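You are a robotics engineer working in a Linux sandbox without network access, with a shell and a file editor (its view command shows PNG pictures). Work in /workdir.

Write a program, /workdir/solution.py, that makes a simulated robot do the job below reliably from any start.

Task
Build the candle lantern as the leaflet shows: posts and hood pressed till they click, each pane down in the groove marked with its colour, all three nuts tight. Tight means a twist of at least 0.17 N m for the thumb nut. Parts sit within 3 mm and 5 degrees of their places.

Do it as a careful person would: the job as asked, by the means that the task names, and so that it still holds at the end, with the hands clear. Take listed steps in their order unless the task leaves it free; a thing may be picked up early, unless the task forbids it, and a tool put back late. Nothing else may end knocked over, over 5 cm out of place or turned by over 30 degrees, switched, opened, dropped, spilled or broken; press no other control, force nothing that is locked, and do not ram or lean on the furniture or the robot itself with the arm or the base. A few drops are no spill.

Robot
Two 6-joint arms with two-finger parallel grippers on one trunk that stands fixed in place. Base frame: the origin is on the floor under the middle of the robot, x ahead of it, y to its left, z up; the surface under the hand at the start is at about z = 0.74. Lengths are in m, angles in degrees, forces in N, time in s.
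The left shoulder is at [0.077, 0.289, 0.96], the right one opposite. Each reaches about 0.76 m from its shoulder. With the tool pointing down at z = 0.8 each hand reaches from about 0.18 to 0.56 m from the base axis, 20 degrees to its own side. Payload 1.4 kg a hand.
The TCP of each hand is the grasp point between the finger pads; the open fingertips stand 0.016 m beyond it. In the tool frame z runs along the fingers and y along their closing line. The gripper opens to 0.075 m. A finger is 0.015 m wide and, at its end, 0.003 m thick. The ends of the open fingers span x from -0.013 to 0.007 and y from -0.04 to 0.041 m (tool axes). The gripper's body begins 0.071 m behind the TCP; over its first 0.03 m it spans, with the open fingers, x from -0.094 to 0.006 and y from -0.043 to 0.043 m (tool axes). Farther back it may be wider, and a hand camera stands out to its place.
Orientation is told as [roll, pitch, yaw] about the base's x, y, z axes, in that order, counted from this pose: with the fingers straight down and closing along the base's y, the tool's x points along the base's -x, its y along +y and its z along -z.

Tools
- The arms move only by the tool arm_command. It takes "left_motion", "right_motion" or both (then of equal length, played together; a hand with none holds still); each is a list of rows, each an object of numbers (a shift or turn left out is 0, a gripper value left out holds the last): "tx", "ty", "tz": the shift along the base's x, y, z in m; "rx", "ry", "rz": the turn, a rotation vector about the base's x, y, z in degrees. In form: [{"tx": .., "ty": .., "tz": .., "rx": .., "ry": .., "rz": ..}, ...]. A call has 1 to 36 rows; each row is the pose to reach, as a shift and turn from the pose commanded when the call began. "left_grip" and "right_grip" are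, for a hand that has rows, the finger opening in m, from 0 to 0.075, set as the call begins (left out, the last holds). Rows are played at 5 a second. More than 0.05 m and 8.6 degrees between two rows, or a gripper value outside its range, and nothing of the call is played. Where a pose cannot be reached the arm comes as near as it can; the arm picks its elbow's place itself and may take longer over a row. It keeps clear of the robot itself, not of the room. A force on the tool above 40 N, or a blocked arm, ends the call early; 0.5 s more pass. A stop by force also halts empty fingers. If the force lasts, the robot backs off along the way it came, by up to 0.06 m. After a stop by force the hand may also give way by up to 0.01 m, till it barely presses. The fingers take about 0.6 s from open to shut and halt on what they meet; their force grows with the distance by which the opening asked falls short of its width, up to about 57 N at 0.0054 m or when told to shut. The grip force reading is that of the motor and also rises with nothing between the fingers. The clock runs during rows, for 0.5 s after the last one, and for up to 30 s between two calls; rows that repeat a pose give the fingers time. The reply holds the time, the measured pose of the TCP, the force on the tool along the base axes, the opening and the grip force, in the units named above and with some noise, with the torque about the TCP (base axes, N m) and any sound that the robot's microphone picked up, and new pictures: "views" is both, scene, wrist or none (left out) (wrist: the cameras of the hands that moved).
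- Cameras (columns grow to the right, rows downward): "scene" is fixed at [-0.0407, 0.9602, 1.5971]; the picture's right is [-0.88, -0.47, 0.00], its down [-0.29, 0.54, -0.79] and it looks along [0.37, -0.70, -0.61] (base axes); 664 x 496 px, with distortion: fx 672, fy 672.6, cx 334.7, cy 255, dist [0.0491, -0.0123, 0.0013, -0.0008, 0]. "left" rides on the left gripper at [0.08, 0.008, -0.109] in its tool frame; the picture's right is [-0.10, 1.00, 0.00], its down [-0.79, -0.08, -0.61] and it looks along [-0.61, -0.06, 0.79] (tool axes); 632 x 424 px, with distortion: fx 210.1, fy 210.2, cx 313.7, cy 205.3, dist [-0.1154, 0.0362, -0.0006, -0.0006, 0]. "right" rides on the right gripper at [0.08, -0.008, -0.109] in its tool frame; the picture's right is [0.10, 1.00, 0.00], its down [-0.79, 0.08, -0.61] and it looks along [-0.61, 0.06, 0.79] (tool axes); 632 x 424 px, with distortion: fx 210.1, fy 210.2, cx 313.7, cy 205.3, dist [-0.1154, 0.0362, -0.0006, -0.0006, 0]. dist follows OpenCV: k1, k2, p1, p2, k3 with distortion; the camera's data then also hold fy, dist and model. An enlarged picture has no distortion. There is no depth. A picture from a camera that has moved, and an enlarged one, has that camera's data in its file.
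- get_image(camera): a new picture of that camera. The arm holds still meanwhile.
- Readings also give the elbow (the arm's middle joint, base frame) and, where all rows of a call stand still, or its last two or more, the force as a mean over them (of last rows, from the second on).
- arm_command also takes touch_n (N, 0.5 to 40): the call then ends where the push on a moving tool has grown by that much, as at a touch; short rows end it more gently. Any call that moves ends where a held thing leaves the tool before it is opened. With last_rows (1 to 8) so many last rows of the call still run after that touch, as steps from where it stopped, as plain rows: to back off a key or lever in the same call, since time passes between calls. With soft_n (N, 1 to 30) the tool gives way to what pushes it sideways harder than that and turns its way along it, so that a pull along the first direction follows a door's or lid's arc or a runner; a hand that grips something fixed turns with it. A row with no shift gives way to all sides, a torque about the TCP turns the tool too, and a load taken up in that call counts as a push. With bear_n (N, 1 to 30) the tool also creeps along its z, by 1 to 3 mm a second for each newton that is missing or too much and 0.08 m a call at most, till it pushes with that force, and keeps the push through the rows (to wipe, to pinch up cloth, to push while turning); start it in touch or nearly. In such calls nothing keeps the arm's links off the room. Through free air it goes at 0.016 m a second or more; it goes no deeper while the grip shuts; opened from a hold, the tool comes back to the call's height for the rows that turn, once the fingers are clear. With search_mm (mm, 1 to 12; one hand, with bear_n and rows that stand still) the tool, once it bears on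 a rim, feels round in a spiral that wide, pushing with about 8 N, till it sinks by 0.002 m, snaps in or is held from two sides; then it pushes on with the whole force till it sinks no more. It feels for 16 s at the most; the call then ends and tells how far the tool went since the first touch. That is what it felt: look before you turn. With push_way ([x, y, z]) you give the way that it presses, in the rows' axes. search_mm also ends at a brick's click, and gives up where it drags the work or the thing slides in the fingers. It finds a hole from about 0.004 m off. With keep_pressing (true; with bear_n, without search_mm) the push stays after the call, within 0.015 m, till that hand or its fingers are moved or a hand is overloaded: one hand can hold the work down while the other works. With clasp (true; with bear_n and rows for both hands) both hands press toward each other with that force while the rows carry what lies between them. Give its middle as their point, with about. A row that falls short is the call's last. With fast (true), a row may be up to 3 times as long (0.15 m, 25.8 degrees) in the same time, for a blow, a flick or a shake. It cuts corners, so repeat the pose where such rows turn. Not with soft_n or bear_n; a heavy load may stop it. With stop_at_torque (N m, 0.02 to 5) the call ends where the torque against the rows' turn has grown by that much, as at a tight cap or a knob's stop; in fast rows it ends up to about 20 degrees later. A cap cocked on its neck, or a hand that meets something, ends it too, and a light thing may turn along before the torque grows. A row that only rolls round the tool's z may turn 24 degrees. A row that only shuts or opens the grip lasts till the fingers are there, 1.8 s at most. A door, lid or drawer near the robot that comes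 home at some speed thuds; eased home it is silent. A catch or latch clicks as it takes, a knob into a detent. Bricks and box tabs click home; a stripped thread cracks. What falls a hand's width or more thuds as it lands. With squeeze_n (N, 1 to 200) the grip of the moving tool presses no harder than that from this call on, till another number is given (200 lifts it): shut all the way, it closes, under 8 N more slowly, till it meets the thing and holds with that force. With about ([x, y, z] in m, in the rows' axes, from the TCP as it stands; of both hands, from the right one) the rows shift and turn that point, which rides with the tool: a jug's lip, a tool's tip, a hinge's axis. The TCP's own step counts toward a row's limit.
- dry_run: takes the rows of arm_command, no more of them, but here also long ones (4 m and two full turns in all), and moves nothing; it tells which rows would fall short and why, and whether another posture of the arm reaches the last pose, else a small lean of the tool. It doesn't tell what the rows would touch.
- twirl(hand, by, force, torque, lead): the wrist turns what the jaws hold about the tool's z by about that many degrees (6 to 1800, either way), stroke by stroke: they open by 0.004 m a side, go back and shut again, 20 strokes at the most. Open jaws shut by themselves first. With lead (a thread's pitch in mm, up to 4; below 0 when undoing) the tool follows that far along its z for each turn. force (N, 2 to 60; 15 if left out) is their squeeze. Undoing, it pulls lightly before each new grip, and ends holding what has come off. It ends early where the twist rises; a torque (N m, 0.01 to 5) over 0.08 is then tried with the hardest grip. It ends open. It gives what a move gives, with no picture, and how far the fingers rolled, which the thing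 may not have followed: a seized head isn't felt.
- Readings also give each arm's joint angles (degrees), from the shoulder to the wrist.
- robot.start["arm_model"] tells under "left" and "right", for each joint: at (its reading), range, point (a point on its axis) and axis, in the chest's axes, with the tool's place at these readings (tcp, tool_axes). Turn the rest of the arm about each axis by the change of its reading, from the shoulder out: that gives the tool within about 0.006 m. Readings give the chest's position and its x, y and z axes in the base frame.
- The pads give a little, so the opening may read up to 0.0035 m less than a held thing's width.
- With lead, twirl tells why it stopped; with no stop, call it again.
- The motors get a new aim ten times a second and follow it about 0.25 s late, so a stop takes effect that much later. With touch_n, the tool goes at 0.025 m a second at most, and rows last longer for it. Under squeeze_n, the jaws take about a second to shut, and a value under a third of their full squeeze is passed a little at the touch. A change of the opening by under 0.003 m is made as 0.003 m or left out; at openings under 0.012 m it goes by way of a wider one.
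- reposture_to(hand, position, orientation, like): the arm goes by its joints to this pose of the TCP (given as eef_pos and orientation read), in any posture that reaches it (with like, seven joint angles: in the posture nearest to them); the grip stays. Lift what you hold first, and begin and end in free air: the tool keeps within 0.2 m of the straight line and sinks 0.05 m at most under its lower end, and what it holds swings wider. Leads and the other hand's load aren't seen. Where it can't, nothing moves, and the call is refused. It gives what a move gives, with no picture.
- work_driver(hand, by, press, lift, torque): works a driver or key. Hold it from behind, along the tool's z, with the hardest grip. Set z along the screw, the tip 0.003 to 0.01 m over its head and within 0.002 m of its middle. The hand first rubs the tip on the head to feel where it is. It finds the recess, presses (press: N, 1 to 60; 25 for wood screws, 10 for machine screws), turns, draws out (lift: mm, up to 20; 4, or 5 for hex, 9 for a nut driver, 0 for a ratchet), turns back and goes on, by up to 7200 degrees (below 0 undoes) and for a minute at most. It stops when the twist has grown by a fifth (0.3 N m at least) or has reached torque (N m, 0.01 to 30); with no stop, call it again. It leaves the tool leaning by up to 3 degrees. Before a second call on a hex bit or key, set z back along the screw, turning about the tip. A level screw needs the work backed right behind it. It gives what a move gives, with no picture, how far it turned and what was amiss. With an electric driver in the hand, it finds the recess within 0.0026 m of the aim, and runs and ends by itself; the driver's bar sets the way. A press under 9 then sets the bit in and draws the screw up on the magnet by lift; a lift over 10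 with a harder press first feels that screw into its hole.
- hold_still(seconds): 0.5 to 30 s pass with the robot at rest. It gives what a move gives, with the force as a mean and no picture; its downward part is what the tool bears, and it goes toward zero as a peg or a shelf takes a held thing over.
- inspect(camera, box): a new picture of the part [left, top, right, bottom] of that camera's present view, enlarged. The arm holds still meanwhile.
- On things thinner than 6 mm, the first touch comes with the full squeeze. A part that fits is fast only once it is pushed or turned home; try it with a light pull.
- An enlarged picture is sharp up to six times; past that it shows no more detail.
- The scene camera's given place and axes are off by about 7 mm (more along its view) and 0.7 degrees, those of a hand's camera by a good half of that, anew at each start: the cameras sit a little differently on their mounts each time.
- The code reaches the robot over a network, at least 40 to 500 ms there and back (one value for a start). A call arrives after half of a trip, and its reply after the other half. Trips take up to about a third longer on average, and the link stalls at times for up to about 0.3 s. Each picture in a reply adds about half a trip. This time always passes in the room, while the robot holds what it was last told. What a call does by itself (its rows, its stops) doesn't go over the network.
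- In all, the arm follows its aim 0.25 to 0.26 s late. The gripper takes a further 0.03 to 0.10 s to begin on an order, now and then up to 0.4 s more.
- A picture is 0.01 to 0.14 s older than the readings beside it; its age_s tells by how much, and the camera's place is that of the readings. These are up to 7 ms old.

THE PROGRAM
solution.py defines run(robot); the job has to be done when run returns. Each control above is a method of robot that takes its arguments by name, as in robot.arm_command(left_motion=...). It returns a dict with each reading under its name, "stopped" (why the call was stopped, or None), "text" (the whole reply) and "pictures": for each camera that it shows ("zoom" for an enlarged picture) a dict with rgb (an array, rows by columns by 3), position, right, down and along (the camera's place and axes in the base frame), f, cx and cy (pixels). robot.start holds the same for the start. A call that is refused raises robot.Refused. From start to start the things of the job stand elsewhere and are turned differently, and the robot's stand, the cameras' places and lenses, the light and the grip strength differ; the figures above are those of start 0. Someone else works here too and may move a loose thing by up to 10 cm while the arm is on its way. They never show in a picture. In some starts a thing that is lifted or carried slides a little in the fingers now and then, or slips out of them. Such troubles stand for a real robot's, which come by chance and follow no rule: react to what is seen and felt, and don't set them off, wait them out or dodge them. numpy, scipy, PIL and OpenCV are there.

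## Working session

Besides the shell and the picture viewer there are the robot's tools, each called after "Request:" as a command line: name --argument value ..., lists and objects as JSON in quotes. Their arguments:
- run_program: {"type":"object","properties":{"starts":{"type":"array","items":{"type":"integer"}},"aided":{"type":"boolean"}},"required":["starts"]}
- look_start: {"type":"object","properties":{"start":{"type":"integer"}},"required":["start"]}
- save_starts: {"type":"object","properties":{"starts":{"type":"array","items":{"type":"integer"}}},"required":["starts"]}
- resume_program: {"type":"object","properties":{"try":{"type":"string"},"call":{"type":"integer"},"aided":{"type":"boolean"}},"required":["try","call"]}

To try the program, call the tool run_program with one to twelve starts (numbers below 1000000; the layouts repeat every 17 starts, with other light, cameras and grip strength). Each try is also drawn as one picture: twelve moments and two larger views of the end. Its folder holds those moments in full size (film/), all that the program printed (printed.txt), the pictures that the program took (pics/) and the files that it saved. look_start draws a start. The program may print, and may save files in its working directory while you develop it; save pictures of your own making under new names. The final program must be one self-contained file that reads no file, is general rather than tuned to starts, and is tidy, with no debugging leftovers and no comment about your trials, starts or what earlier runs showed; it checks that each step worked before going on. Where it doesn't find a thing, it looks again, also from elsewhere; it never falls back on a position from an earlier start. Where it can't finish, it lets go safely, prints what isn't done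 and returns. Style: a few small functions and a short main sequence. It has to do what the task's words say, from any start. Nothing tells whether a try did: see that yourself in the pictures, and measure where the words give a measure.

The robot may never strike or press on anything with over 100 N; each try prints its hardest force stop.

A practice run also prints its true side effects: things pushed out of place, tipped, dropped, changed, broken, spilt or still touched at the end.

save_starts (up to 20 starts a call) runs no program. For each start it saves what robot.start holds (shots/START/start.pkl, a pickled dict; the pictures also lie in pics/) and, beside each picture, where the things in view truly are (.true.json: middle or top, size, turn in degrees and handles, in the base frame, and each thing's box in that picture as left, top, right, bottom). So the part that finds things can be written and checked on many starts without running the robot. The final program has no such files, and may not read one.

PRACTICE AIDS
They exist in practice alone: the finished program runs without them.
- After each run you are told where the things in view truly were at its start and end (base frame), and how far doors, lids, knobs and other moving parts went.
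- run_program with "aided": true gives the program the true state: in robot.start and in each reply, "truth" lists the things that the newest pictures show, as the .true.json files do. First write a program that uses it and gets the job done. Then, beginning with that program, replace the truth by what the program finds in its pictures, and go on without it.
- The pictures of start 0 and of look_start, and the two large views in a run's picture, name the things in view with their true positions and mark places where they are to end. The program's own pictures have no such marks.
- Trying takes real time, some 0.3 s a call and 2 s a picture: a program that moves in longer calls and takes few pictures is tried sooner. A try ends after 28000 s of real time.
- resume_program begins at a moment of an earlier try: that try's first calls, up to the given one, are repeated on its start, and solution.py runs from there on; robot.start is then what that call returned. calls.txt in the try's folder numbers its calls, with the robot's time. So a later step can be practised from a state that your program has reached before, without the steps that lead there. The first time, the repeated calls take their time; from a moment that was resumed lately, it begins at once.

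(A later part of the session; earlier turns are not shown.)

```bash
cd /workdir && cat src/c_vision.py src/d_arm.py
```

```text
# ---------------------------------------------------------------- fitting wire models to pictures

class View:
    """An enlarged picture, the place of its camera, and the robot's own solids in it."""

    def __init__(self, picture, camera):
        self.focal, self.centre = picture['f'], np.array([picture['cx'], picture['cy']])
        self.light = cv2.GaussianBlur((picture['rgb'].astype('f4') / 255) ** 2, (0, 0), 0.8)
        self.size = np.array(self.light.shape[1::-1])
        self.camera, self.posture = camera, camera.posture(picture)
        self.place, self.blur, self.hiders, self.maps = camera.placed(self.posture)[0], np.zeros((6, 6)), [], {}

    def project(self, points):
        seen = apply(inverse(self.place), points)
        return seen[..., :2] / np.maximum(seen[..., 2:], 0.01) * self.focal + self.centre

    def shows(self, pixels):
        return ((pixels > 3) & (pixels < self.size - 4)).all(-1)

    def gather(self, maps, layers, points):
        """The values of maps (of any scale) at points; 0 outside the picture."""
        pixels = self.project(points)
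        index = ((pixels + 0.5) * maps.shape[2] / self.size[0]).astype(int)
        index = np.clip(index, 0, np.array(maps.shape[:0:-1]) - 1)
        return np.where(self.shows(pixels), maps[layers, index[..., 1], index[..., 0]], 0).astype('f4')

    def edge_maps(self, blur, contrast):
        """Blurred maps of the edges' strength, for eight directions."""
        if (blur, contrast) not in self.maps:
            scale = 1 if blur < 4 else 0.5
            image = cv2.resize(255 * np.sqrt(self.light), None, fx=scale, fy=scale, interpolation=cv2.INTER_AREA)
            gx, gy = (cv2.Sobel(image, -1, *order, scale=1 / 8) for order in ((1, 0), (0, 1)))
            xx, yy, xy = (np.einsum('ijk,ijk->ij', a, b) for a, b in ((gx, gx), (gy, gy), (gx, gy)))
            power, angle = (xx + yy) / (image.mean(2) + 30) ** 2, np.arctan2(2 * xy, xx - yy)
            strength = power / (power + contrast ** 2)
            layers = (strength * np.exp(6 * np.cos(angle - np.float32(k * np.pi / 4)) - 6) for k in range(8))
            layers = (cv2.GaussianBlur(cv2.GaussianBlur(m, (0, 0), 1) ** 2, (0, 0), blur * scale) for m in layers)
            self.maps[blur, contrast] = np.sqrt(np.array(list(layers)) * blur * scale).astype('f2')
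        return self.maps[blur, contrast]

    def tint(self, hue):
        """A map of how well each pixel's colour goes with a material."""
        colour = np.sqrt(self.light)
        colour *= 0.5 / np.median(colour[::4, ::4], (0, 1))
        red, green, blue = colour.transpose(2, 0, 1)
        strength = (colour.max(2) - colour.min(2)) / (colour.max(2) + 0.05)
        if hue == WAX:
            return np.clip(2 - 5 * strength, 0, 1) * np.clip(10 * green - 2.8, 0, 1)
        if hue == WALNUT:
            return np.clip(4.5 - 10 * red, 0, 1) * np.clip(12 * (red - blue) / (red + 0.05), 0, 1)
        if hue == GLASS:
            return np.clip(5 * strength - 0.7, 0, 1)
        shade = (green - blue) / np.maximum(red - blue, 0.01)
        return np.clip(5 * strength - 0.7, 0, 1) * np.exp(-((shade - hue) / 0.3) ** 2)

    def crossings(self, pixels, normals, reach, contrast):
        """Offsets and strengths of the picture's edges along short lines through pixels."""
        steps = np.arange(-reach - 2, reach + 2.1, 0.5)
        spots = pixels[:, None] + steps[:, None] * normals[:, None]
        along = normals[:, None, ::-1] * (1, -1)
        profile = sum(cv2.remap(self.light, (spots + k * along).astype('f4'), None, cv2.INTER_LINEAR,
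                                borderMode=cv2.BORDER_REPLICATE) for k in (-1.5, 0, 1.5)) / 3
        slope, level = norm(profile[:, 2:] - profile[:, :-2]), profile[:, 2:-2].mean(2) + 1e-4
        a, b, c = slope[:, :-2], slope[:, 1:-1], slope[:, 2:]
        power, peak = (b / (2 * level + 0.235 * np.sqrt(level))) ** 2, (b > a) & (b >= c)
        offsets = steps[2:-2] + 0.25 * (a - c) / np.minimum(a - 2 * b + c, -1e-6)
        return offsets * peak, power / (power + contrast ** 2) * peak


class Outline:
    """The edge points of a shape that one view shows."""

    def __init__(self, view, shape, place, hiders=()):
        eye = view.place[:3, 3]
        self.view, self.contrast = view, shape.contrast
        self.points, self.ways = shape.outline(apply(inverse(place), eye))
        spots = apply(place, self.points)
        keep = view.shows(view.project(spots)) & ((spots - eye) @ view.place[:3, 2] > 0.02)
        keep &= abs((unit(spots - eye) * (self.ways @ place[:3, :3].T)).sum(1)) < 0.98
        keep[keep] &= ~hidden(self.points[keep], apply(inverse(place), eye), shape.solids)
        keep[keep] &= ~hidden(spots[keep], eye, [*hiders, *view.hiders])
        self.points, self.ways = self.points[keep], self.ways[keep]

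    def drawn(self, place):
        """Pixels, the edges' normals there, and how the pixels move as the place is nudged."""
        view, local = self.view, inverse(self.view.place) @ place
        seen = apply(local, self.points)
        slopes = (local[:2, :3] - seen[:, :2, None] / seen[:, 2:, None] * local[2, :3]) * view.focal / seen[:, 2:, None]
        normals = unit(np.einsum('nij,nj->ni', slopes, self.ways))[:, ::-1] * (1, -1)
        slopes = np.concatenate([slopes, np.cross(self.points[:, None], slopes)], 2)
        return view.project(apply(place, self.points)), normals, slopes

    def sample(self, place, count):
        """Some of the points, with the layer of the edge maps that each belongs to."""
        some = np.random.default_rng(0).permutation(len(self.points))[:count]
        normals = self.drawn(place)[1][some]
        return self.points[some], np.round(np.arctan2(normals[:, 1], normals[:, 0]) * 8 / np.pi).astype(int) % 8

    def measure(self, place, width):
        """For each point: the slope of its offset, the offset of the nearest edge, and a weight."""
        pixels, normals, slopes = self.drawn(place)
        offsets, strengths = self.view.crossings(pixels, normals, int(2.5 * width) + 1, self.contrast)
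        weights = strengths ** 2 * np.exp(-0.5 * (offsets / width) ** 2)
        best = np.arange(len(pixels)), weights.argmax(1)
        return np.einsum('ni,nij->nj', normals, slopes), offsets[best], weights[best]


@dataclass
class Fit:
    """A fitted place, how firmly the pictures hold it, and the share of so many edge points that they show."""
    place: np.ndarray = None
    firmness: np.ndarray = None
    quality: float = 0
    count: int = 0


def outlines(views, shape, place, hiders):
    found = [Outline(view, shape, place, hiders) for view in views]
    return [outline for outline in found if len(outline.points) >= 12]


def search(traces, place, spread):
    """Try random places within the spread, from coarse to fine, and return the best."""
    random = np.random.default_rng(0)
    samples = [trace.sample(place, 200 // len(traces)) for trace in traces]
    motion = np.concatenate([trace.drawn(place)[2] for trace in traces]) @ spread
    _, reach, ways = np.linalg.svd(motion.reshape(-1, 6) / np.sqrt(len(motion)), full_matrices=False)
    best, scatter = np.zeros((1, 6)), 1.2 * np.eye(6)
    for blur in [b for b in (12, 12, 6, 6, 3, 3, 1.5, 1.5) if b <= max(norm(reach) / 2, 3)]:
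        tries = np.r_[best, random.choice(best, 1000) + random.normal(size=(1000, 6)) @ scatter]
        steps = tries @ spread.T
        turns = Rotation.from_rotvec(steps[:, 3:]).as_matrix().transpose(0, 2, 1)
        score = sum(trace.view.gather(trace.view.edge_maps(blur, trace.contrast), layers,
                                      apply(place, points @ turns + steps[:, None, :3])).sum(1)
                    for trace, (points, layers) in zip(traces, samples))
        best = tries[np.argsort(0.004 * (tries ** 2).sum(1) - score / (score.max() + 1e-9))[:30]]
        scatter = np.minimum(0.7 * blur / (reach + 1e-9), 0.5)[:, None] * ways
    return nudge(place, spread @ best[0])


def fit(views, shape, guess, spread, hiders=()):
    """The place near the guess where the shape's edges lie on those of the pictures.

    The unknowns are a nudge within the spread, and for each view one within its own blur.
    """
    traces = outlines(views, shape, guess, hiders)
    place = search(traces, guess, spread) if traces else guess
    step = np.r_[np.linalg.solve(spread, gap(guess, place)), np.zeros(6 * len(views))]
    local = carry(inverse(guess))
    mixes = {view: np.hstack([spread] + [local @ other.blur * (other is view) for other in views]) for view in views}
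    for widths in ((3, 2, 1.5), (1.5, 1, 1, 1)):
        traces = outlines(views, shape, place, hiders)
        if not traces:
            return Fit(guess, np.zeros((6, 6)))
        for width in widths:
            measures = [trace.measure(nudge(guess, mixes[trace.view] @ step), width) for trace in traces]
            slopes, offsets, weights = map(np.concatenate, zip(*measures))
            mixed = np.concatenate([m[0] @ mixes[trace.view] for m, trace in zip(measures, traces)])
            trust = weights / (1.5 * width) ** 2
            step += np.linalg.solve(mixed.T * trust @ mixed + np.eye(len(step)), mixed.T * trust @ offsets - step)
            place = nudge(guess, spread @ step[:6])
    return Fit(place, slopes.T * trust @ slopes, weights.mean(), len(weights))


def likeness(view, shape, hue, starts, spots):
    """How well colours and edges go with a shape, for each of the starts moved to each of the spots."""
    tint, skin = view.tint(hue)[None], shape.skin[::len(shape.skin) // 30 + 1]
    scores = np.array([view.gather(tint, 0, spots[:, None] + apply(start, skin)).mean(1) for start in starts])
    scores[scores < 0.3] = 0
    patches = np.round(spots[:, :2] / 0.1) @ (1, 100)
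    for start, score in zip(starts, scores):
        for patch in np.unique(patches[score > 0]):
            near = (patches == patch) & (score > 0)
            place = pose(spots[near].mean(0)) @ start
            points, layers = Outline(view, shape, place).sample(place, 100)
            edges = view.gather(view.edge_maps(3, shape.contrast), layers, spots[near, None] + apply(start, points))
            score[near] *= edges.sum(1) / (len(points) + 10)
    return scores


def scan(views, shape, hue, starts, spots, hiders):
    """The likeliest places of a shape, as one of the starts moved to one of the spots."""
    scores, counts = np.zeros((len(starts), len(spots))), np.full(len(spots), 0.5)
    for view in views:
        shown = view.shows(view.project(spots))
        shown[shown] = ~hidden(spots[shown] + 0.015 * UP, view.place[:3, 3], hiders + view.hiders)
        if shown.any():
            scores[:, shown] += likeness(view, shape, hue, starts, spots[shown])
            counts += shown
    scores, places = scores / counts, []
    least = 0.3 * scores.max(initial=0.03)
    while len(places) < 5 and scores.max(initial=0) > least:
        k, spot = np.unravel_index(scores.argmax(), scores.shape)
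        places.append(pose(spots[spot]) @ starts[k])
        scores[:, norm(spots - spots[spot]) < max(0.02, 0.4 * np.ptp(shape.skin, axis=0)[:2].min())] = 0
    return places


# ---------------------------------------------------------------- cameras and arms

LINKS = np.array([(0, 0, 0), (0.02, 0, 0), (0, 0, 0.264), (0.245, 0, 0.06), (0, 0, -0.074), (0, 0, 0)])
TOOL = pose((-0.044, 0, -0.1663), DOWN)
AXES = np.eye(3)[[2, 1, 1, 1, 0, 2]]
UPPER_ARM, FOREARM, STRAIGHT = 0.264, np.hypot(0.245, 0.06), -np.arctan2(0.245, 0.06)
LOWEST = np.array([-114, -54, STRAIGHT / DEGREE + 8, -175, -84, -115]) * DEGREE
HIGHEST = np.array([114, 114, 82, -5, 84, 115]) * DEGREE
MASSES = np.array([0, 1.47, 0.98, 0.47, 0.4, 0.65])
CENTRES = np.array([(0, 0, 0, 1), (0, 0, 0.13, 1), (0.12, 0, 0.055, 1), (0, 0, -0.055, 1), (0, 0, 0, 1),
                    (0, 0, -0.08, 1)])
LIMBS = (block((-0.045, -0.045, 0), (0.045, 0.045, 0.3)), block((-0.04, -0.045, 0.01), (0.29, 0.045, 0.11)),
         block((-0.045, -0.06, -0.12), (0.075, 0.06, 0.04)))
STIFFNESS = np.array([80, 80, 80, 10, 10, 10])
WIDE = 0.075

# A joint's true angle differs from its reading by an offset, by sag and slack under its load, by
# play as the motor pulls and by a gain.  The shoulder and the camera sit a little off as well.
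USUAL_ERRORS = np.r_[[0] * 6, 0, 0.0007, 0.0007, 0.005, 0.006, 0, [0] * 6,
                     -0.0028, -0.0007, -0.0002, -0.0003, -0.0008, -0.0007, [0] * 18]
ERROR_SIZES = np.r_[[0.02] * 3, [0.05] * 3, 1e-6, 0.001, 0.0015, 0.005, 0.008, 1e-6,
                    [1e-6] * 3, 0.002, 0.002, 1e-6, [0.0005] * 6, [0.006] * 6,
                    [0.003] * 3, [0.006] * 3, 0.003, 0.003, 0.006, [0.007] * 3]

# A joint rests off its aim by an offset and by friction, each with a share that grows with its
# load, and by the weight of what is held.
USUAL_LAGS = np.r_[[0] * 6, [-0.02] * 6, np.array([0.2, 0.12, 0.28, 0.3, 0.25, 0.33]) * DEGREE, 0, 0.08, 0.05, 0.05, 0.08, 0, 0]
LAG_SIZES = np.r_[[0.002] * 6, [0.025] * 6, [0.0015] * 6, [0.025] * 6, 0]


def chain(shoulder, angles):
    """The places of the six joints and of the tool."""
    places = [shoulder]
    for link, axis, angle in zip(LINKS, AXES, angles):
        places.append(places[-1] @ pose(link, spin(axis * angle)))
    return np.array(places[1:] + [places[-1] @ TOOL])


def unchain(shoulder, tool):
    """The joint angles for a place of the tool; out of reach the elbow is straight."""
    wrist = inverse(shoulder) @ tool @ inverse(TOOL)
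    x, y, z = wrist[:3, 3]
    swing = np.arctan2(y, x)
    axes = spin(-swing * UP) @ wrist[:3, :3]
    pitch = np.arctan2(axes[0, 2], axes[2, 2])
    out, up = np.hypot(x, y) - 0.02 + 0.074 * np.sin(pitch), z + 0.074 * np.cos(pitch)
    bend = np.arccos(np.clip((out ** 2 + up ** 2 - UPPER_ARM ** 2 - FOREARM ** 2) / (2 * UPPER_ARM * FOREARM), -1, 1))
    lean = np.arctan2(out, up) - np.arctan2(FOREARM * np.sin(bend), UPPER_ARM + FOREARM * np.cos(bend))
    return np.array([swing, lean, bend + STRAIGHT, pitch - lean - bend - STRAIGHT,
                     -np.arcsin(np.clip(axes[1, 2], -1, 1)), np.arctan2(axes[1, 0], axes[1, 1])])


def joint_axes(places):
    return np.einsum('nij,nj->ni', places[:6, :3, :3], AXES)


def joint_loads(places):
    """The torques that the arm's weight puts on the joints."""
    moments = np.einsum('nij,nj->ni', places[:6, :2], CENTRES) * MASSES[:, None]
    levers = np.cumsum(moments[::-1], 0)[::-1] - np.cumsum(MASSES[::-1])[::-1, None] * places[:6, :2, 3]
    axes = joint_axes(places)
    return 9.81 * (levers[:, 0] * axes[:, 1] - levers[:, 1] * axes[:, 0])


def pointing(point, yaw, tilt):
    """The tool at a point, leaning from straight down by tilt toward the heading yaw."""
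    return pose(point) @ turned(yaw) @ pose(axes=spin((0, -tilt * DEGREE, 0)) @ DOWN)


def camera_place(picture):
    left, _, right = np.linalg.svd(np.c_[picture['right'], picture['down'], picture['along']])
    return pose(picture['position'], left @ right)


@functools.lru_cache(None)
def hand_shape(opening):
    """Tips (2), fingers (4), body, motor, camera and its strut as solids in the tool's axes."""
    levels = [(0.016, -0.005, 0.003), (-0.012, -0.031, 0.008), (-0.05, -0.069, 0.024), (-0.075, -0.1, 0.037)]
    shape = Shape()
    for pair, side in itertools.product(zip(levels, levels[1:]), (1, -1)):
        shape += solid([(x, side * (opening / 2 + y), z)
                        for z, back, thickness in pair for x in (0.007, back) for y in (0, thickness)])
    camera = block((-0.012, -0.019, -0.024), (0.012, 0.019, 0)).at(pose((0.08, 0, -0.109), spin((0, -0.66, 0))))
    return (shape + block((-0.096, -0.055, -0.105), (0.008, 0.055, -0.071))
            + block((-0.08, -0.036, -0.21), (-0.008, 0.036, -0.105))
            + camera + block((-0.02, -0.012, -0.137), (0.085, 0.012, -0.118)))


def finger_shape(opening):
    """The edges of the fingers as their own camera sees them."""
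    outer = np.array([(0.0068, 0.0031, 0.014), (0.007, 0.0076, -0.012), (0.0071, 0.0226, -0.048)])
    inner = np.array([(-0.0055, 0, 0.014), (-0.0172, 0.0001, 0.0016), (-0.0549, 0.0027, -0.04)])
    end = np.array([(0.0065, 0.0002, 0.016), (0.0065, 0.002, 0.016)])
    edges = sum((strokes(p[:-1], p[1:], 0.0015) for p in (outer, inner, end, end)), Shape()).edges
    edges[:, 0, 1] += opening / 2
    return Shape(np.r_[edges, edges * (1, -1, 1)])


class Camera:
    """The fixed camera, with what is known of how far it sits from its given place."""

    def __init__(self, robot, name):
        self.robot, self.name, self.lens = robot, name, robot.start['pictures'][name]
        self.mount, self.clicks = camera_place(self.lens), 0
        self.expect(np.zeros(6), np.array([0.005, 0.005, 0.01, 0.01, 0.01, 0.01]))

    def expect(self, usual, sizes):
        self.usual, self.sizes, self.errors, self.spread = usual, sizes, usual.copy(), np.diag(sizes)

    def given_place(self):
        return self.mount

    def posture(self, picture=None):
        return None

    def placed(self, posture):
        """The camera's true place, and how it moves with each of the errors."""
        place = nudge(self.mount, self.errors)
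        return place, carry(place)

    def look(self, points, margin):
        """An enlarged picture of a point, or of several, with a margin around."""
        seen = apply(inverse(self.placed(self.posture())[0]), np.reshape(points, (-1, 1, 3)))
        rays = (seen[..., :2] + margin * np.array([(1, 0), (-1, 0), (0, 1), (0, -1)])) / np.maximum(seen[..., 2:], 0.03)
        rays = rays.reshape(-1, 2)
        square = np.minimum((rays ** 2).sum(1, keepdims=True), 3)
        k1, k2 = self.lens['dist'][:2]
        pixels = rays * (1 + k1 * square + k2 * square ** 2) * self.lens['f'] + (self.lens['cx'], self.lens['cy'])
        size = np.array(self.lens['rgb'].shape[1::-1])
        low = np.clip(np.minimum(pixels.min(0), pixels.mean(0) - 60), 0, size - 120)
        box = np.r_[low, np.clip(pixels.max(0), low + 120, size)].astype(int).tolist()
        return View(self.ask('inspect', camera=self.name, box=box)['pictures']['zoom'], self)

    def ask(self, control, **arguments):
        try:
            reply = getattr(self.robot, control)(**arguments)
        except self.robot.Refused as refusal:
            raise Trouble(refusal) from None
        sounds = reply['text'].partition('heard:')[2].partition('\n')[0]
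        self.clicks += sounds.count('snap') + sounds.count('click') - sounds.count('pop')
        return reply


class Arm(Camera):
    """An arm and its camera.  Angles are as read; places are true ones."""

    def __init__(self, robot, name):
        super().__init__(robot, name)
        self.expect(USUAL_ERRORS, ERROR_SIZES)
        self.side = 1 if name == 'left' else -1
        self.shoulder = pose(np.add(robot.start['chest position'], (0.06, 0.3 * self.side, 0)).round(3))
        self.read(robot.start)
        self.mount = inverse(chain(self.shoulder, self.angles)[-1]) @ self.mount
        self.lags, self.lag_cover = USUAL_LAGS.copy(), np.diag(LAG_SIZES ** 2)
        self.children, self.shut, self.partner, self.whim = [], False, None, 0
        self.take_over(robot.start)

    def read(self, reply):
        self.reply = reply
        axes = Rotation.from_euler('xyz', reply[self.name + '_orientation'], degrees=True).as_matrix() @ DOWN
        self.angles = unchain(self.shoulder, pose(reply[self.name + '_eef_pos'], axes))
        self.opening = reply[self.name + '_grip_width']

    def take_over(self, reply):
        """Command the arm to stay where it stands, so that the command is known."""
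        self.read(reply)
        self.aim, aim = self.angles, self.aiming(self.angles)
        tool = chain(self.shoulder, aim)[-1]
        orientation = Rotation.from_matrix(tool[:3, :3] @ DOWN).as_euler('xyz', degrees=True)
        with contextlib.suppress(Trouble):
            self.read(self.ask('reposture_to', hand=self.name, position=tool[:3, 3].tolist(),
                               orientation=orientation.tolist(), like=list(reply[self.name + '_joint angles'])))
            self.aim = self.angles if self.reply['stopped'] else aim
        say('    take over', self.name, ((self.aim - self.angles) / DEGREE).round(1), self.reply.get('stopped'))  #DEV

    def causes(self, angles, lag=np.zeros(6)):
        loads = joint_loads(chain(self.shoulder, angles))
        return np.array([np.ones(6), loads, np.tanh(loads / 0.05), np.clip(lag / 0.004, -1, 1),
                         angles - (0, 0.5, 0, -1.2, 0, 0)])

    def slip(self, causes):
        return (self.errors[:30].reshape(5, 6) * causes).sum(0)

    def places(self, angles, lag=np.zeros(6)):
        return chain(nudge(self.shoulder, self.errors[30:36]), angles + self.slip(self.causes(angles, lag)))

    @property
    def place(self):
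        return self.places(*self.posture())[-1]

    def posture(self, picture=None):
        if picture:
            self.angles = unchain(self.shoulder, camera_place(picture) @ inverse(self.mount))
        return self.angles, self.aim - self.angles

    def placed(self, posture):
        places = self.places(*posture)
        place, axes = places[-1] @ nudge(self.mount, self.errors[36:]), joint_axes(places)
        screws = np.c_[np.cross(places[:6, :3, 3], axes), axes].T
        return place, np.hstack([screws * cause for cause in self.causes(*posture)]
                                + [carry(self.shoulder), carry(place)])

    def solve(self, tool):
        """The angles that bring the tool to a place, or None."""
        true = angles = unchain(nudge(self.shoulder, self.errors[30:36]), tool)
        near_trunk = true[1] < 0 and -UPPER_ARM * np.sin(true[1]) * np.sin(true[0]) * self.side > 0.07
        if near_trunk or (true < LOWEST - 0.1).any() or (true > HIGHEST + 0.1).any():
            return None
        for _ in range(2):
            angles = true - self.slip(self.causes(angles))
        return angles if (angles > LOWEST).all() and (angles < HIGHEST).all() else None

    def shape(self):
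        return hand_shape(round(self.opening, 3)).at(self.place)

    def limbs(self):
        return sum((limb.at(place) for limb, place in zip(LIMBS, self.places(self.angles)[1:])), Shape())

    def command(self, rows, **options):
        reply = self.ask('arm_command', **{self.name + '_motion': rows}, **options)
        self.read(reply)
        if reply['stopped'] or 'out of reach' in reply['text']:
            self.take_over(reply)
            self.partner.take_over(self.reply)
        if reply['stopped']:
            raise Trouble(reply['stopped'])

    def play(self, aims, opening=None):
        """Command these angles one after the other."""
        aims, tools = [self.aim, *aims], [chain(self.shoulder, a)[-1] for a in (self.aim, *aims)]
        k = 1
        while k < len(aims):
            change = gap(tools[k - 1], tools[k])
            if norm(change[:3]) < 0.045 and norm(change[3:]) < 8.4 * DEGREE:
                k += 1
            else:
                aims.insert(k, (aims[k - 1] + aims[k]) / 2)
                tools.insert(k, chain(self.shoulder, aims[k])[-1])
        for k in range(0, len(aims) - 1, 36):
            start, *rest = tools[k:k + 37]
            rows = [np.r_[t[:3, 3] - start[:3, 3], spin_vector(t @ inverse(start)) / DEGREE] for t in rest]
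            self.aim = aims[k + len(rest)]
            self.command([dict(zip(('tx', 'ty', 'tz', 'rx', 'ry', 'rz'), r.tolist())) for r in rows],
                         **({} if opening is None else {self.name + '_grip': min(opening, WIDE)}))

    def lag_terms(self, angles, lead):
        places = self.places(angles)
        loads = joint_loads(places) / STIFFNESS
        held = (places[-1] @ self.children[0].local if self.children else places[-1])[:3, 3]
        return np.c_[np.eye(6), np.diag(loads), np.diag(lead), np.diag(lead * abs(loads)), self.bearing(angles, held, UP)]

    def aiming(self, angles, lead=np.zeros(6)):
        """The aim that brings the arm to these angles, if each joint comes from below (1) or above (-1)."""
        return angles + self.lag_terms(angles, lead) @ self.lags

    def expect_weight(self, weight):
        self.lag_cover[-1], self.lag_cover[:, -1] = 0, 0
        self.lags[-1], self.lag_cover[-1, -1] = weight, (0.4 * weight) ** 2

    def leading(self, path):
        """Aims for a path of angles that lead each joint by its friction, and the last lead."""
        rest, last, aims = self.aiming(self.angles), self.angles, []
        lead = np.clip((self.aim - rest) / np.maximum(self.aiming(last, np.ones(6)) - rest, 0.001), -1, 1)
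        for angles in path:
            lead, last = np.clip(lead + (angles - last) / (0.12 * DEGREE), -1, 1), angles
            aims.append(self.aiming(angles, lead))
        return aims, lead

    def learn(self, lead):
        """Learn from where the arm has come to rest in free air."""
        places, terms = self.places(self.angles), self.lag_terms(self.angles, lead)
        axes = joint_axes(places)
        by_tool = np.linalg.inv(np.c_[np.cross(axes, places[-1, :3, 3] - places[:6, :3, 3]), axes].T)
        noise = by_tool @ doubt(0.0009, 0.0009, 0.2, 0.2) ** 2 @ by_tool.T + np.diag((0.02 - 0.018 * abs(lead)) ** 2)
        self.lag_cover[:6, :6] += np.eye(6) * 0.0003 ** 2
        surprise = self.aim - self.angles - terms @ self.lags
        firmness = np.linalg.inv(terms @ self.lag_cover @ terms.T + noise)
        gain = self.lag_cover @ terms.T @ firmness / max(1, surprise @ firmness @ surprise / 15)
        self.lags, self.lag_cover = self.lags + gain @ surprise, self.lag_cover - gain @ terms @ self.lag_cover

    def glide(self, path, opening=None, free=True):
        """Follow a path of angles and ease into its end."""
        before = [self.angles, *path][-2]
        aims, lead = self.leading([*path[:-1], *(before + share * (path[-1] - before) for share in (0.6, 0.9, 1))])
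        self.play(aims, opening)
        if free:
            self.learn(lead)
        say(f'    glide {self.name} miss',((path[-1]-self.angles)/DEGREE).round(2),'lead',lead.round(1),'mm',(1e3*(self.place-self.places(path[-1])[-1])[:3,3]).round(1),'w %.2f'%self.lags[-1])  #DEV

    def bear_along(self, path, force):
        """Follow a path of angles while bearing down with a force."""
        aims = [aim + self.bearing(angles, self.places(angles)[-1, :3, 3], -force * UP)
                for aim, angles in zip(self.leading(path)[0], path)]
        self.play(aims + aims[-1:] * 2)

    def way(self, tools):
        path = [self.solve(tool) for tool in tools]
        if any(angles is None for angles in path):
            raise Trouble('out of reach')
        return path

    def move(self, tool, step=0.01, free=True):
        self.glide(self.way(line(self.place, tool, step)), free=free)

    def reach(self, tool, tolerance, local=np.eye(4)):
        """Move through free air till the readings have the tool, or a place that it carries, where it belongs."""
        for _ in range(3):
            self.move(tool, 0.008)
            if norm(((self.place - tool) @ local)[:3, 3] * (1, 1, 0.6)) < tolerance:
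                break

    def bearing(self, angles, point, force):
        """How far the aim must lie beyond the angles to give a force at a point."""
        places = self.places(angles)
        return np.cross(joint_axes(places), point - places[:6, :3, 3]) @ force / STIFFNESS

    def push(self, point, forces):
        """Push with these forces at a point, one after the other."""
        rest = self.aiming(self.angles)
        self.play([rest + self.bearing(self.angles, point, force) for force in forces])

    def relax(self):
        self.play([self.aiming(self.angles)])

    def grip(self, opening, squeeze=200):
        self.shut = opening == 0
        self.command([{}], squeeze_n=squeeze, **{self.name + '_grip': min(opening, WIDE)})

    def grips(self, kind):
        return self.shut and max(kind.grip.width - 0.005, 0.0008) < self.opening < kind.grip.width + 0.003
```

```bash
cd /workdir && cat src/e_cell.py src/f_survey.py
```

```text
# ---------------------------------------------------------------- the table and what is on it

class Thing:
    """A part or a rack.  It stands free, or goes along with a parent: a thing or an arm."""

    def __init__(self, kind, place, parent=None):
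        self.kind = self.part = kind
        self.children, self.parent, self.done = [], None, False
        self.orange, self.screwed, self.idle_twists = None, 0, []
        self.put(place, parent)
        self.home = parent, self.local

    def put(self, place, parent=None):
        if self.parent:
            self.parent.children.remove(self)
        if parent:
            parent.children.append(self)
        self.parent, self.local = parent, inverse(parent.place) @ place if parent else place

    @property
    def place(self):
        return self.parent.place @ self.local if self.parent else self.local

    @property
    def skin(self):
        return apply(self.place, self.whole().skin)

    @property
    def middle(self):
        skin = self.skin
        return (skin.min(0) + skin.max(0)) / 2

    def whole(self):
        """The thing's shape together with that of its children."""
        return sum((child.whole().at(child.local) for child in self.children), self.kind.shape)

    def family(self):
        return [self, *self.children]


@dataclass
class Sighting:
    """A thing (or None, for the fingers) as a camera saw it."""
    camera: Camera
    posture: tuple
    thing: Thing
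    seen: np.ndarray
    weight: np.ndarray

    def misfit(self):
        """The weighted misfit, and its slopes by the camera's errors and by the thing's place."""
        place, slopes = self.camera.placed(self.posture)
        target = self.thing.place if self.thing else self.camera.places(*self.posture)[-1]
        if not self.thing:
            slopes[:, :36] = 0
        return (self.weight @ gap(self.seen, inverse(place) @ target),
                -self.weight @ carry(inverse(target)) @ slopes, self.weight[:, (0, 1, 5)])


class Cell:
    """The robot and all that is known of the table."""

    def __init__(self, robot):
        self.scene, self.arms = Camera(robot, 'scene'), [Arm(robot, 'left'), Arm(robot, 'right')]
        self.arms[0].partner, self.arms[1].partner = self.arms[::-1]
        self.things, self.sightings, self.edge, self.marks = [], [], None, {}

    def all(self, kind):
        return [thing for thing in self.things if thing.part is kind]

    @property
    def lantern(self):
        return self.all(BASE)[0]

    @property
    def clicks(self):
        """How many more joints were heard to snap in than to pop out."""
        return sum(camera.clicks for camera in (self.scene, *self.arms))

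    def shapes(self, without=()):
        return [t.kind.shape.at(t.place) for t in self.things if t not in without]

    def hiders(self, without=(), panes=False):
        shapes = self.shapes(without if panes else [*without, *self.all(PANE)])
        return [body for shape in shapes for body in shape.solids]

    def obstacles(self, without=()):
        return np.concatenate([shape.skin for shape in self.shapes(without)] + [np.zeros((1, 3))])

    def look(self, camera, points, margin):
        view = camera.look(points, margin)
        for arm in self.arms:
            view.hiders += arm.shape().solids[:7] if arm is camera else (arm.shape() + arm.limbs()).solids
        return view

    def fit(self, thing, views, spread):
        return fit(views, thing.whole(), thing.place, spread, self.hiders(thing.family()))

    def note(self, view, thing, found):
        """Keep a fit for the calibration."""
        cover = np.linalg.inv(found.firmness + np.eye(6)) + doubt(0.0003, 0.0003, 0.1, 0.1) ** 2
        self.sightings.append(Sighting(view.camera, view.posture, thing, inverse(view.place) @ found.place,
                                       np.linalg.cholesky(np.linalg.inv(cover)).T))

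    def calibrate(self):
        """Find the errors of cameras and arms, and the places of the things, that fit all sightings."""
        cameras = [self.scene, *self.arms]
        things = list(dict.fromkeys(s.thing for s in self.sightings if s.thing))
        ends = np.cumsum([0] + [len(c.errors) for c in cameras] + [3] * len(things))
        columns = {owner: slice(a, b) for owner, a, b in zip(cameras + things, ends, ends[1:])}
        sizes = np.concatenate([c.sizes for c in cameras] + [np.ones(3 * len(things))])
        for tolerance in (1e6, 1e3, 100, 30):
            firmness, pull = np.diag(sizes ** -2.0), np.zeros(len(sizes))
            for camera in cameras:
                pull[columns[camera]] = (camera.usual - camera.errors) / camera.sizes ** 2
            for sighting in self.sightings:
                misfit, by_camera, by_thing = sighting.misfit()
                slopes = np.zeros((6, len(sizes)))
                slopes[:, columns[sighting.camera]] = by_camera
                if sighting.thing:
                    slopes[:, columns[sighting.thing]] = by_thing
                trust = 1 / (1 + misfit @ misfit / tolerance)
                firmness += trust * slopes.T @ slopes
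                pull -= trust * slopes.T @ misfit
            step = np.linalg.solve(firmness, pull)
            for camera in cameras:
                own = columns[camera]
                camera.errors = camera.errors + step[own]
                camera.spread = np.linalg.cholesky(np.linalg.inv(firmness[own, own]))
            for thing in things:
                x, y, turn = step[columns[thing]]
                thing.put(nudge(thing.place, (x, y, 0, 0, 0, turn)))


def blur_of(view, place):
    """How far a thing may seem off in a view, for want of knowing the camera's place."""
    return joined(carry(inverse(place)) @ view.camera.placed(view.posture)[1] @ view.camera.spread,
                  doubt(0.0007, 0.0007, 0.15, 0.15))


# ---------------------------------------------------------------- moving without touching

# The room that each solid of the hand needs, and that it would like to have.
NEEDS = np.array([-0.001] * 2 + [0.001] * 4 + [0.004] * 4)
LIKES = np.array([0.003] * 2 + [0.008] * 4 + [0.018] * 4)
RESERVE = np.array([4, 4, 12, 3, 4, 3]) * DEGREE
PACE = np.array([0.08] * 3 + [0.15] * 3)
AWKWARD = 10


def crowding(places, opening, obstacles, margin=0.0, load=()):
    """How much the arm is crowded in a posture: 0 if it is free, infinite if it would touch."""
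    tool, solids = places[-1], hand_shape(round(min(opening, WIDE), 3)).solids + list(load)
    near = apply(inverse(tool), obstacles[norm(obstacles - tool[:3, 3]) < 0.25 + margin])
    rooms = []
    for body in solids:
        close = near[norm(near - body.middle) < body.radius + 0.02 + margin]
        distances = (close @ body.faces[:, :3].T + body.faces[:, 3]).max(1)
        rooms.append(distances.min(initial=(body.corners @ tool[2, :3]).min() + tool[2, 3] - TABLE))
    elbow, wrist = places[2:4, :3, 3]
    joints = np.linspace(wrist, elbow, 6)[:4]
    rooms.append(min(min(norm(obstacles - joint).min(), joint[2] - TABLE) for joint in joints) - 0.05)
    needs, likes = (np.r_[limits, [limits[2]] * len(load), limits[-1]] for limits in (NEEDS, LIKES))
    if (rooms < needs).any():
        return np.inf
    return 2 * (np.maximum((likes + margin - rooms) / (likes + margin - needs), 0) ** 2).sum()


def overreach(angles):
    """How far the joints come into the reserve that is kept for corrections."""
    return max(0, (LOWEST + RESERVE - angles).max(), (angles - HIGHEST + RESERVE.min()).max())


def strain(angles):
    """How awkward a posture is."""
    bend, beyond = (angles[2] - STRAIGHT) / DEGREE, overreach(angles)
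    return (2 * (max(0, 45 - bend) / 33) ** 2 + (angles[4] / 1.1) ** 2 + 0.6 * (angles[5] / 1.9) ** 4
            + 2 * AWKWARD * (beyond > 0) + 100 * beyond)


def ascent(arm, angles):
    """Postures from this one upward, drawn in where the arm must."""
    tool, path = arm.places(angles)[-1], [angles]
    inward = unit((arm.shoulder - tool)[:3, 3] * (1, 1, 0))
    while tool[2, 3] < TABLE + 0.4:
        for step in (UP, unit(2 * UP + inward), unit(UP + inward), unit(UP + 2 * inward), inward):
            higher = arm.solve(pose(0.016 * step) @ tool)
            if higher is not None and (len(path) < 4 or overreach(higher) <= overreach(path[-1])):
                break
        else:
            break
        tool = pose(0.016 * step) @ tool
        path.append(higher)
    return path


def joint_line(arm, start, end):
    change = gap(arm.places(start)[-1], arm.places(end)[-1])
    count = max(norm(change[:3]) / 0.03, norm(change[3:]) / (7 * DEGREE), (abs(end - start) / PACE).max())
    return np.linspace(start, end, int(count) + 2)


def route(cell, arm, angles, opening=None):
    """A path up, across and down to a posture, as high as it takes to clear everything."""
    obstacles = np.r_[cell.obstacles(arm.children), arm.partner.shape().skin[::3], arm.partner.limbs().skin[::13]]
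    load = [body.at(thing.local) for thing in arm.children for body in thing.kind.shape.solids]
    width, routes = max(arm.opening, opening or 0), []
    up, down = ascent(arm, arm.angles), ascent(arm, angles)
    heights = [np.array([arm.places(a)[-1, 2, 3] for a in path[:-1]]) for path in (up, down)]

    def tightness(posture, margin):
        return min(crowding(arm.places(posture), width, obstacles, margin, load), 100)

    upright_cost = functools.lru_cache(None)(lambda k, n: tightness((up, down)[k][n], 0))
    for height in np.arange(TABLE, TABLE + 0.43, 0.032):
        rise, fall = (int((h < height).sum()) for h in heights)
        across = joint_line(arm, up[rise], down[fall])
        margin = min(0.008 + 0.005 * len(across), 0.038)
        tight = sum(tightness(posture, margin) for posture in np.linspace(across[0], across[-1], 2 * len(across)))
        passed = sum(upright_cost(k, n) for k, count in enumerate((rise, fall)) for n in range(2, count))
        routes.append((tight + passed + 0.03 * (rise + fall), [*up[:rise + 1], *across, *down[fall::-1]]))
        if tight < 0.2:
            break
    cost, path = min(routes, key=lambda option: option[0])
    say(f'travel {arm.name} cost {cost:.2f} rows {len(path)} of {len(routes)}')  #DEV
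    if cost >= 100:
        raise Trouble('no free way')
    return [np.mean(path[k:k + 3], 0) for k in range(len(path))]


def travel(cell, arm, angles, opening=None):
    arm.glide(route(cell, arm, angles, opening), opening)
    if abs(arm.angles - angles).max() > 0.1:
        arm.take_over(arm.reply)
        raise Trouble('the arm falls short')


def parking(arm):
    return np.array([42 * arm.side, 2, 6, -14, 0, -7 * arm.side]) * DEGREE


def parked(arm):
    return abs(arm.angles - parking(arm)).max() < 0.1


def park(cell, arm):
    if not parked(arm):
        travel(cell, arm, parking(arm))


def go_alone(cell, arm, angles, opening=None):
    """Travel with the other arm out of the way."""
    park(cell, arm.partner)
    travel(cell, arm, angles, opening)


def gazing(point, distance, yaw, tilt, lean, roll=0):
    """The tool's place for its camera to see a point, lean degrees off the fingers' direction."""
    axes = (pointing((0, 0, 0), yaw, tilt) @ turned(roll))[:3, :3]
    return pose(point - axes @ (distance * np.array([-np.sin(lean * DEGREE), 0, np.cos(lean * DEGREE)])
                                + (0.08, 0, -0.109)), axes)


def bearing_to(arm, point):
    return heading(point[:2] - arm.shoulder[:2, 3])


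def aloft(arm, tool, height=0.21):
    """The angles for a place of the tool that is well above the table, or None."""
    lowest = min(tool[2, 3], (tool @ arm.mount)[2, 3])
    return arm.solve(tool) if lowest > TABLE + height and tool[0, 3] > 0.2 and tool[1, 3] * arm.side > -0.12 else None


# ---------------------------------------------------------------- finding things

LANDMARKS = (BASE, ROOF, FRAME, POST_RACK, PANE_RACK)
LOOSE = (CUP, HOOD, NUT, NUT, NUT, CANDLE)
SEEN, SURE = 0.3, 0.42
LOOKALIKES = {
    BASE: [pose(), turned(60)],
    ROOF: [pose(), turned(60)],
    PANE_RACK: [pose((k * PITCH, 0, 0)) for k in (-1, 0, 1)],
    POST_RACK: [pose((0, k * PITCH, 0)) @ turned(a) for k in (-1, 0, 1) for a in (0, 180)]}


def table_spots(point, radius, step):
    x, y = np.mgrid[0.24:0.84:step, -0.6:0.6:step]
    spots = np.c_[x.ravel(), y.ravel(), np.full(x.size, TABLE)]
    return spots[norm((spots - point)[:, :2]) < radius]


def clearance(points, obstacles):
    """How far each point lies from the nearest obstacle, seen from above."""
    return cKDTree(obstacles[:, :2]).query(points[:, :2])[0]


def new_thing(kind, place):
    thing = Thing(kind, place)
    for part, local in RACKED.get(kind, ()):
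        Thing(part, place @ local, thing)
    return thing


def upright(place):
    return standing(place[:3, 3], heading(place[:3, 0]))


def candidates(cell, views, thing, point=0, radius=2):
    """Fits of a thing that may stand at any free spot near a point, the best first."""
    kind, shape, hiders = thing.kind, thing.whole(), cell.hiders(thing.family(), panes=True)
    spots = table_spots(point, radius, 0.008 if kind in LANDMARKS else 0.004)
    obstacles = cell.obstacles(thing.family())
    spots = spots[clearance(spots, obstacles[obstacles[:, 2] < TABLE + 0.06]) > 0.01]
    starts = [turned(heading(thing.place[:3, 0]) + a - kind.period / 2) for a in range(0, kind.period or 1, 12)]
    fits = [fit(views, shape, guess, joined(doubt(0.005, 0.002, 0.3, 7), 0.3 * blur_of(views[0], guess)), hiders)
            for guess in scan(views, shape, kind.hue, starts, spots, hiders)]
    return sorted(fits, key=lambda found: -found.quality)


def scene_views(cell):
    for arm in cell.arms:
        park(cell, arm)
    return [cell.look(cell.scene, np.array([0.53, y, TABLE]), 0.3) for y in (0.3, 0, -0.3)]


def hand_views(cell):
    """Wide pictures of the table from the hands, one place after the other."""
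    for x, y, tilt in ((0.48, 0.3, 10), (0.7, 0.35, 35), (0.42, 0.1, 5), (0.64, 0.08, 30)):
        for arm in cell.arms:
            point = np.array([x, y * arm.side, TABLE])
            yield view_from_above(cell, arm, point, 0.24, tilt)


def view_from_above(cell, arm, point, radius, tilt=10):
    for tilt, distance in itertools.product(range(tilt, 70, 5), (0.42, 0.47, 0.37)):
        angles = aloft(arm, gazing(point, distance, bearing_to(arm, point), tilt, 12))
        if angles is not None and strain(angles) < 2:
            (travel if abs(point[1]) > 0.25 else go_alone)(cell, arm, angles)
            break
    return cell.look(arm, point, radius)


def find_landmarks(cell):
    missing = list(LANDMARKS)
    for views in itertools.chain([scene_views(cell)], ([view] for view in hand_views(cell))):
        things = [new_thing(kind, pose()) for kind in missing]
        finds = [(found, thing) for thing in things for found in candidates(cell, views, thing)]
        for found, thing in sorted(finds, key=lambda find: 0.1 * (find[1].kind is FRAME) - find[0].quality):
            free = clearance(apply(found.place, thing.kind.shape.skin), cell.obstacles()).min() > 0.003
            if found.quality > SURE and thing.kind in missing and free:
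                thing.put(upright(found.place))
                cell.things += thing.family()
                missing.remove(thing.kind)
        if not missing:
            return
    raise Trouble('not found: ' + ', '.join(kind.name for kind in missing))


def note_scene(cell):
    """Let the fixed camera see the large things."""
    for thing in cell.things:
        if thing.kind in (BASE, ROOF, FRAME, POST_RACK):
            view = cell.look(cell.scene, thing.skin, 0.03)
            found = cell.fit(thing, [view], joined(blur_of(view, thing.place), doubt(0.004, 0.001, 0.1, 1.5)))
            if found.quality > SURE:
                cell.note(view, thing, found)
                cell.calibrate()


def vantages(cell, arm, random):
    """Postures from which an arm sees a large thing, with how that sight hangs on the arm's errors."""
    marks = [t for t in cell.things if t.kind is BASE or t.kind in (ROOF, FRAME, POST_RACK) and t.place[1, 3] * arm.side > 0]
    for thing, point in [(t, t.middle) for t in marks] * 200:
        distance, yaw, *leans = random.uniform((0.22, -80, 0, 5, -35), (0.42, 80, 55, 22, 35))
        angles = aloft(arm, gazing(point, distance, bearing_to(arm, point) + yaw, *leans))
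        if angles is not None and strain(angles) < 2:
            slopes = carry(inverse(thing.place)) @ arm.placed((angles, np.zeros(6)))[1]
            yield thing, angles, np.linalg.solve(doubt(0.0005, 0.0005, 0.15, 0.15), slopes) * (0.3 / max(distance, 0.3)) ** 2


def note_fingers(cell, arm):
    view = arm.look(arm.place[:3, 3], 0.045)
    found = fit([view], finger_shape(arm.opening), arm.places(*view.posture)[-1], doubt(0.004, 0.005, 0.4, 0.4))
    if found.quality > SEEN:
        cell.note(view, None, found)


def calibrate_arm(cell, arm, random):
    """Look at the fingers and at the large things, each time from where there is most to learn."""
    def worth(choice):
        thing, angles, slopes = choice
        news, known = slopes @ arm.spread, seen.count(thing)
        return (np.linalg.slogdet(np.eye(6) + news @ news.T)[1] - 0.5 * abs(angles - arm.angles).max()
                - (known * 0.5 - 20 * (count < 3) if thing.kind is BASE else known * 1.5))

    choices = list(vantages(cell, arm, random))
    for count in range(min(24, len(choices))):
        seen = [s.thing for s in cell.sightings if s.camera is arm]
        if len(seen) >= 15:
            return
        thing, angles, _ = choices.pop(np.argmax([worth(choice) for choice in choices]))
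        with contextlib.suppress(Trouble):
            travel(cell, arm, angles, WIDE)
            if seen.count(None) < 2:
                note_fingers(cell, arm)
            view = cell.look(arm, thing.skin, 0.04 if len(seen) < 4 else 0.015)
            found = cell.fit(thing, [view], joined(blur_of(view, thing.place), doubt(0.004, 0.001, 0.1, 1.5)))
            if found.quality > SEEN:
                cell.note(view, thing, found)
                cell.calibrate()
    raise Trouble(f'the {arm.name} camera does not make out the parts')


def close_views(cell, thing):
    """Pictures of a thing from near by, the most promising first."""
    point, obstacles, choices = thing.middle, cell.obstacles(), []
    hiders, skin = cell.hiders(thing.family()), apply(thing.place, thing.kind.shape.skin[::7])
    height, distances = (0.1, (0.21, 0.27, 0.33)) if thing.part in RESTS else (0.21, (0.27, 0.33, 0.4))
    for arm, yaw, tilt, distance in itertools.product(cell.arms, (0, -35, 35), (5, 20, 35, 50), distances):
        tool = gazing(point, distance, bearing_to(arm, point) + yaw, tilt, 12)
        angles = None if arm.children else aloft(arm, tool, height)
        if angles is not None and crowding(arm.places(angles), WIDE, obstacles) < 0.01:
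            blocked = hidden(skin, (tool @ arm.mount)[:3, 3], hiders).mean()
            choices.append((5 * blocked + 10 * distance + 0.3 * strain(angles) - point[1] * arm.side, arm, angles))
    for _, arm, angles in sorted(choices, key=lambda choice: choice[0])[:12:3]:
        go_alone(cell, arm, angles, WIDE)
        yield cell.look(arm, thing.skin, 0.03)


def look_closely(cell, thing):
    """Whether a near picture shows a thing about its place, which is then set right."""
    for view in close_views(cell, thing):
        found = cell.fit(thing, [view], joined(blur_of(view, thing.place), doubt(0.008, 0.0005, 0.1, 5)))
        if found.quality > SURE:
            thing.put(upright(found.place))
            return True
    return False


def resting_places(cell, views, thing, point=0, radius=2):
    """Fits of a thing on the table, with the kind that it then is, for each way in which it may rest."""
    last, finds = thing.kind, []
    for kind in RESTS.get(thing.part, [thing.part]):
        thing.kind = kind
        finds += [(found, kind) for found in candidates(cell, views, thing, point, radius)]
    thing.kind = last
    return sorted(finds, key=lambda find: -find[0].quality)


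def confirm(cell, thing, hint):
    """Whether near pictures bear out a hint of a thing.  If so, they tell its place and how it rests."""
    last, finds = (thing.place, thing.parent), []
    thing.put(upright(hint.place))
    for view in itertools.islice(close_views(cell, thing), 2):
        sighted = resting_places(cell, [view], thing, thing.place[:3, 3], 0.025)
        finds += {kind: (found, kind) for found, kind in reversed(sighted)}.values()
    evidence = {kind: sum((found.quality - 0.25) * found.count for found, its in finds if its is kind) for _, kind in finds}
    finds.sort(key=lambda find: (evidence[find[1]], find[0].quality))
    say('CONFIRM', thing.part.name, [(RESTS.get(thing.part, [k]).index(k), round(float(f.quality), 2), f.count) for f, k in finds[::-1]])  #DEV
    if not finds or finds[-1][0].quality < (SEEN + SURE) / 2:
        thing.put(*last)
        return False
    found, thing.kind = finds[-1]
    thing.put(upright(found.place))
    return True


def follow_hints(cell, views, thing):
    """Look closely wherever any one picture hints at a thing."""
    hints, tried = [found for view in views for found, _ in resting_places(cell, [view], thing)], []
    for hint in sorted(hints, key=lambda found: -found.quality):
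        if len(tried) < 5 and all(norm(hint.place[:3, 3] - point) > 0.02 for point in tried):
            if confirm(cell, thing, hint):
                return thing
            tried.append(hint.place[:3, 3])
    raise Trouble(f'the {thing.kind.name} is not to be found')


def settle(cell, thing):
    """Tell a thing's place from those in which it looks nearly the same."""
    changes = LOOKALIKES[thing.kind]
    shape, hiders, scores = thing.whole(), cell.hiders(thing.family()), np.zeros(len(changes))
    for view in close_views(cell, thing):
        found = cell.fit(thing, [view], joined(blur_of(view, thing.place), doubt(0.008, 0.001, 0.1, 2)))
        if found.quality > SEEN:
            thing.put(upright(found.place))
            scores += [Outline(view, shape, p, hiders).measure(p, 1)[2].mean() for p in found.place @ changes]
        say('settle',scores)  #DEV
        if np.ptp(np.sort(scores)[-2:]) > 0.015:
            return thing.put(thing.place @ changes[scores.argmax()])
    raise Trouble(f'it is unclear how the {thing.kind.name} stands')


def redness(view, points, hiders):
    """How much red exceeds green at those of the points that show."""
    points = points[view.shows(view.project(points)) & ~hidden(points, view.place[:3, 3], hiders + view.hiders)]
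    red, green = (view.gather(view.light.transpose(2, 0, 1), k, points) for k in (0, 1))
    return (red - green) / (red + green + 1e-3)


def read_colours(cell, thing, patches):
    """Which three of six patches (points, and the solids that spoil their look) are orange."""
    samples = [[] for _ in patches]
    for view in close_views(cell, thing):
        found = cell.fit(thing, [view], joined(blur_of(view, thing.place), doubt(0.002, 0.001, 0.1, 1)))
        shift, eye = found.place @ inverse(thing.place), view.place[:3, 3]
        for sample, (points, others) in zip(samples, patches):
            points = apply(shift, points)
            sample.extend(redness(view, points[~hidden(2 * points - eye, eye, others)], cell.hiders(thing.family())))
        if min(map(len, samples)) >= 10:
            levels = np.array([np.median(sample) for sample in samples])
            say('levels',levels)  #DEV
            if np.diff(np.sort(levels))[2] > 0.12:
                return levels > np.median(levels)
    raise Trouble(f'the colours on the {thing.kind.name} are unclear')


def read_marks(cell, base):
    mark = np.r_[oblong(0.002, 0.012, 0.016), oblong(0.002, 0.007, 0.016), oblong(0.002, 0.002, 0.016)]
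    marks = read_colours(cell, base, [(apply(base.place @ corner(a, MARK_RADIUS, 0), mark), []) for a in SIDES])
    cell.marks = dict(zip(SIDES, marks))


def read_panes(cell, rack):
    panes = rack.children
    face = np.array([(0, y, z) for y in np.linspace(-0.023, 0.023, 9) for z in np.linspace(0.04, 0.122, 14)])
    patches = [(apply(pane.place, face), [PANE.shape.solids[0].at(p.place) for p in panes if p is not pane])
               for pane in panes]
    for pane, orange in zip(panes, read_colours(cell, rack, patches)):
        pane.orange = orange


def find_edge(cell, views):
    """The table's front edge is where its bright top begins."""
    x, y = np.mgrid[0.15:0.45:0.002, -0.4:0.4:0.02]
    points, rises = np.stack([x, y, np.full(x.shape, TABLE)], -1), 0
    for view in views:
        light = view.gather(view.light.transpose(2, 0, 1), 1, points)
        rise = (light[4:] - light[:-4]) / (light[4:] + light[:-4] + 0.02)
        rises += np.where(np.minimum(light[4:], light[:-4]) > 0, np.clip(rise, -0.5, 0.5), 0).sum(1)
    cell.edge = x[2 + rises.argmax(), 0]


def find_loose(cell):
    missing, views, more = list(LOOSE), scene_views(cell), hand_views(cell)
    for count in (4, 2, 2):
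        views += itertools.islice(more, count)
        for kind in dict.fromkeys(missing):
            for found in candidates(cell, views, Thing(kind, pose())):
                free = clearance(apply(found.place, kind.shape.skin), cell.obstacles()).min() > 0.001
                if kind in missing and free and found.quality > SURE:
                    cell.things.append(Thing(kind, upright(found.place)))
                    missing.remove(kind)
        if not missing:
            break
    for kind in missing:
        cell.things.append(follow_hints(cell, views, Thing(kind, pose())))
    find_edge(cell, views)


def survey(cell):
    random = np.random.default_rng(len(cell.sightings))
    cell.things, cell.sightings = [], []
    find_landmarks(cell)
    note_scene(cell)
    for arm in cell.arms:
        calibrate_arm(cell, arm, random)
        park(cell, arm)
    for kind in LOOKALIKES:
        settle(cell, *cell.all(kind))
    find_loose(cell)


def searching_views(cell, point):
    """Ever more pictures of the table: first around a point, then all over."""
    free = [arm for arm in cell.arms if not arm.children]
    arm = min(free, key=lambda arm: norm(point - arm.shoulder[:3, 3]))
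    views = [view_from_above(cell, arm, point, 0.17)]
    yield views, 0.15
    views = views + scene_views(cell)
    yield views, 0.25
    more = hand_views(cell)
    for _ in range(2):
        views = views + list(itertools.islice(more, 4))
        yield views, 2


def find_again(cell, thing, nooks=()):
    """Find a thing that may have moved or fallen: in one of the nooks (holder, place), or on the table."""
    thing.kind, last, hiders = thing.part, thing.place, cell.hiders(thing.family())
    point = standing(last[:3, 3])[:3, 3]
    for views, radius in searching_views(cell, point):
        finds = [(fit(views, thing.whole(), place, joined(blur_of(views[0], place), doubt(0.003, 0.002, 1, 2)), hiders),
                  holder) for holder, place in nooks]
        finds += [(found, None) for found, _ in resting_places(cell, views, thing, point, radius)]
        found, holder = max(finds, key=lambda find: find[0].quality, default=(Fit(), None))
        if found.quality > SURE and (holder or thing.part not in RESTS):
            thing.put(found.place if holder else upright(found.place), holder)
            break
        if found.quality > SURE and confirm(cell, thing, found):
            break
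    else:
        follow_hints(cell, views, thing)
    say('FOUND', thing.kind.name, RESTS.get(thing.part, [thing.kind]).index(thing.kind), found.quality, holder and holder.kind.name, thing.place[:3, 3] - last[:3, 3])  #DEV
    if thing.kind in LOOKALIKES and norm(gap(last, thing.place) * (10, 10, 0, 0, 0, 1)) > 0.1:
        settle(cell, thing)
        thing.put(min(thing.place @ thing.kind.turns(), key=lambda place: norm(gap(last, place)[3:])))
```

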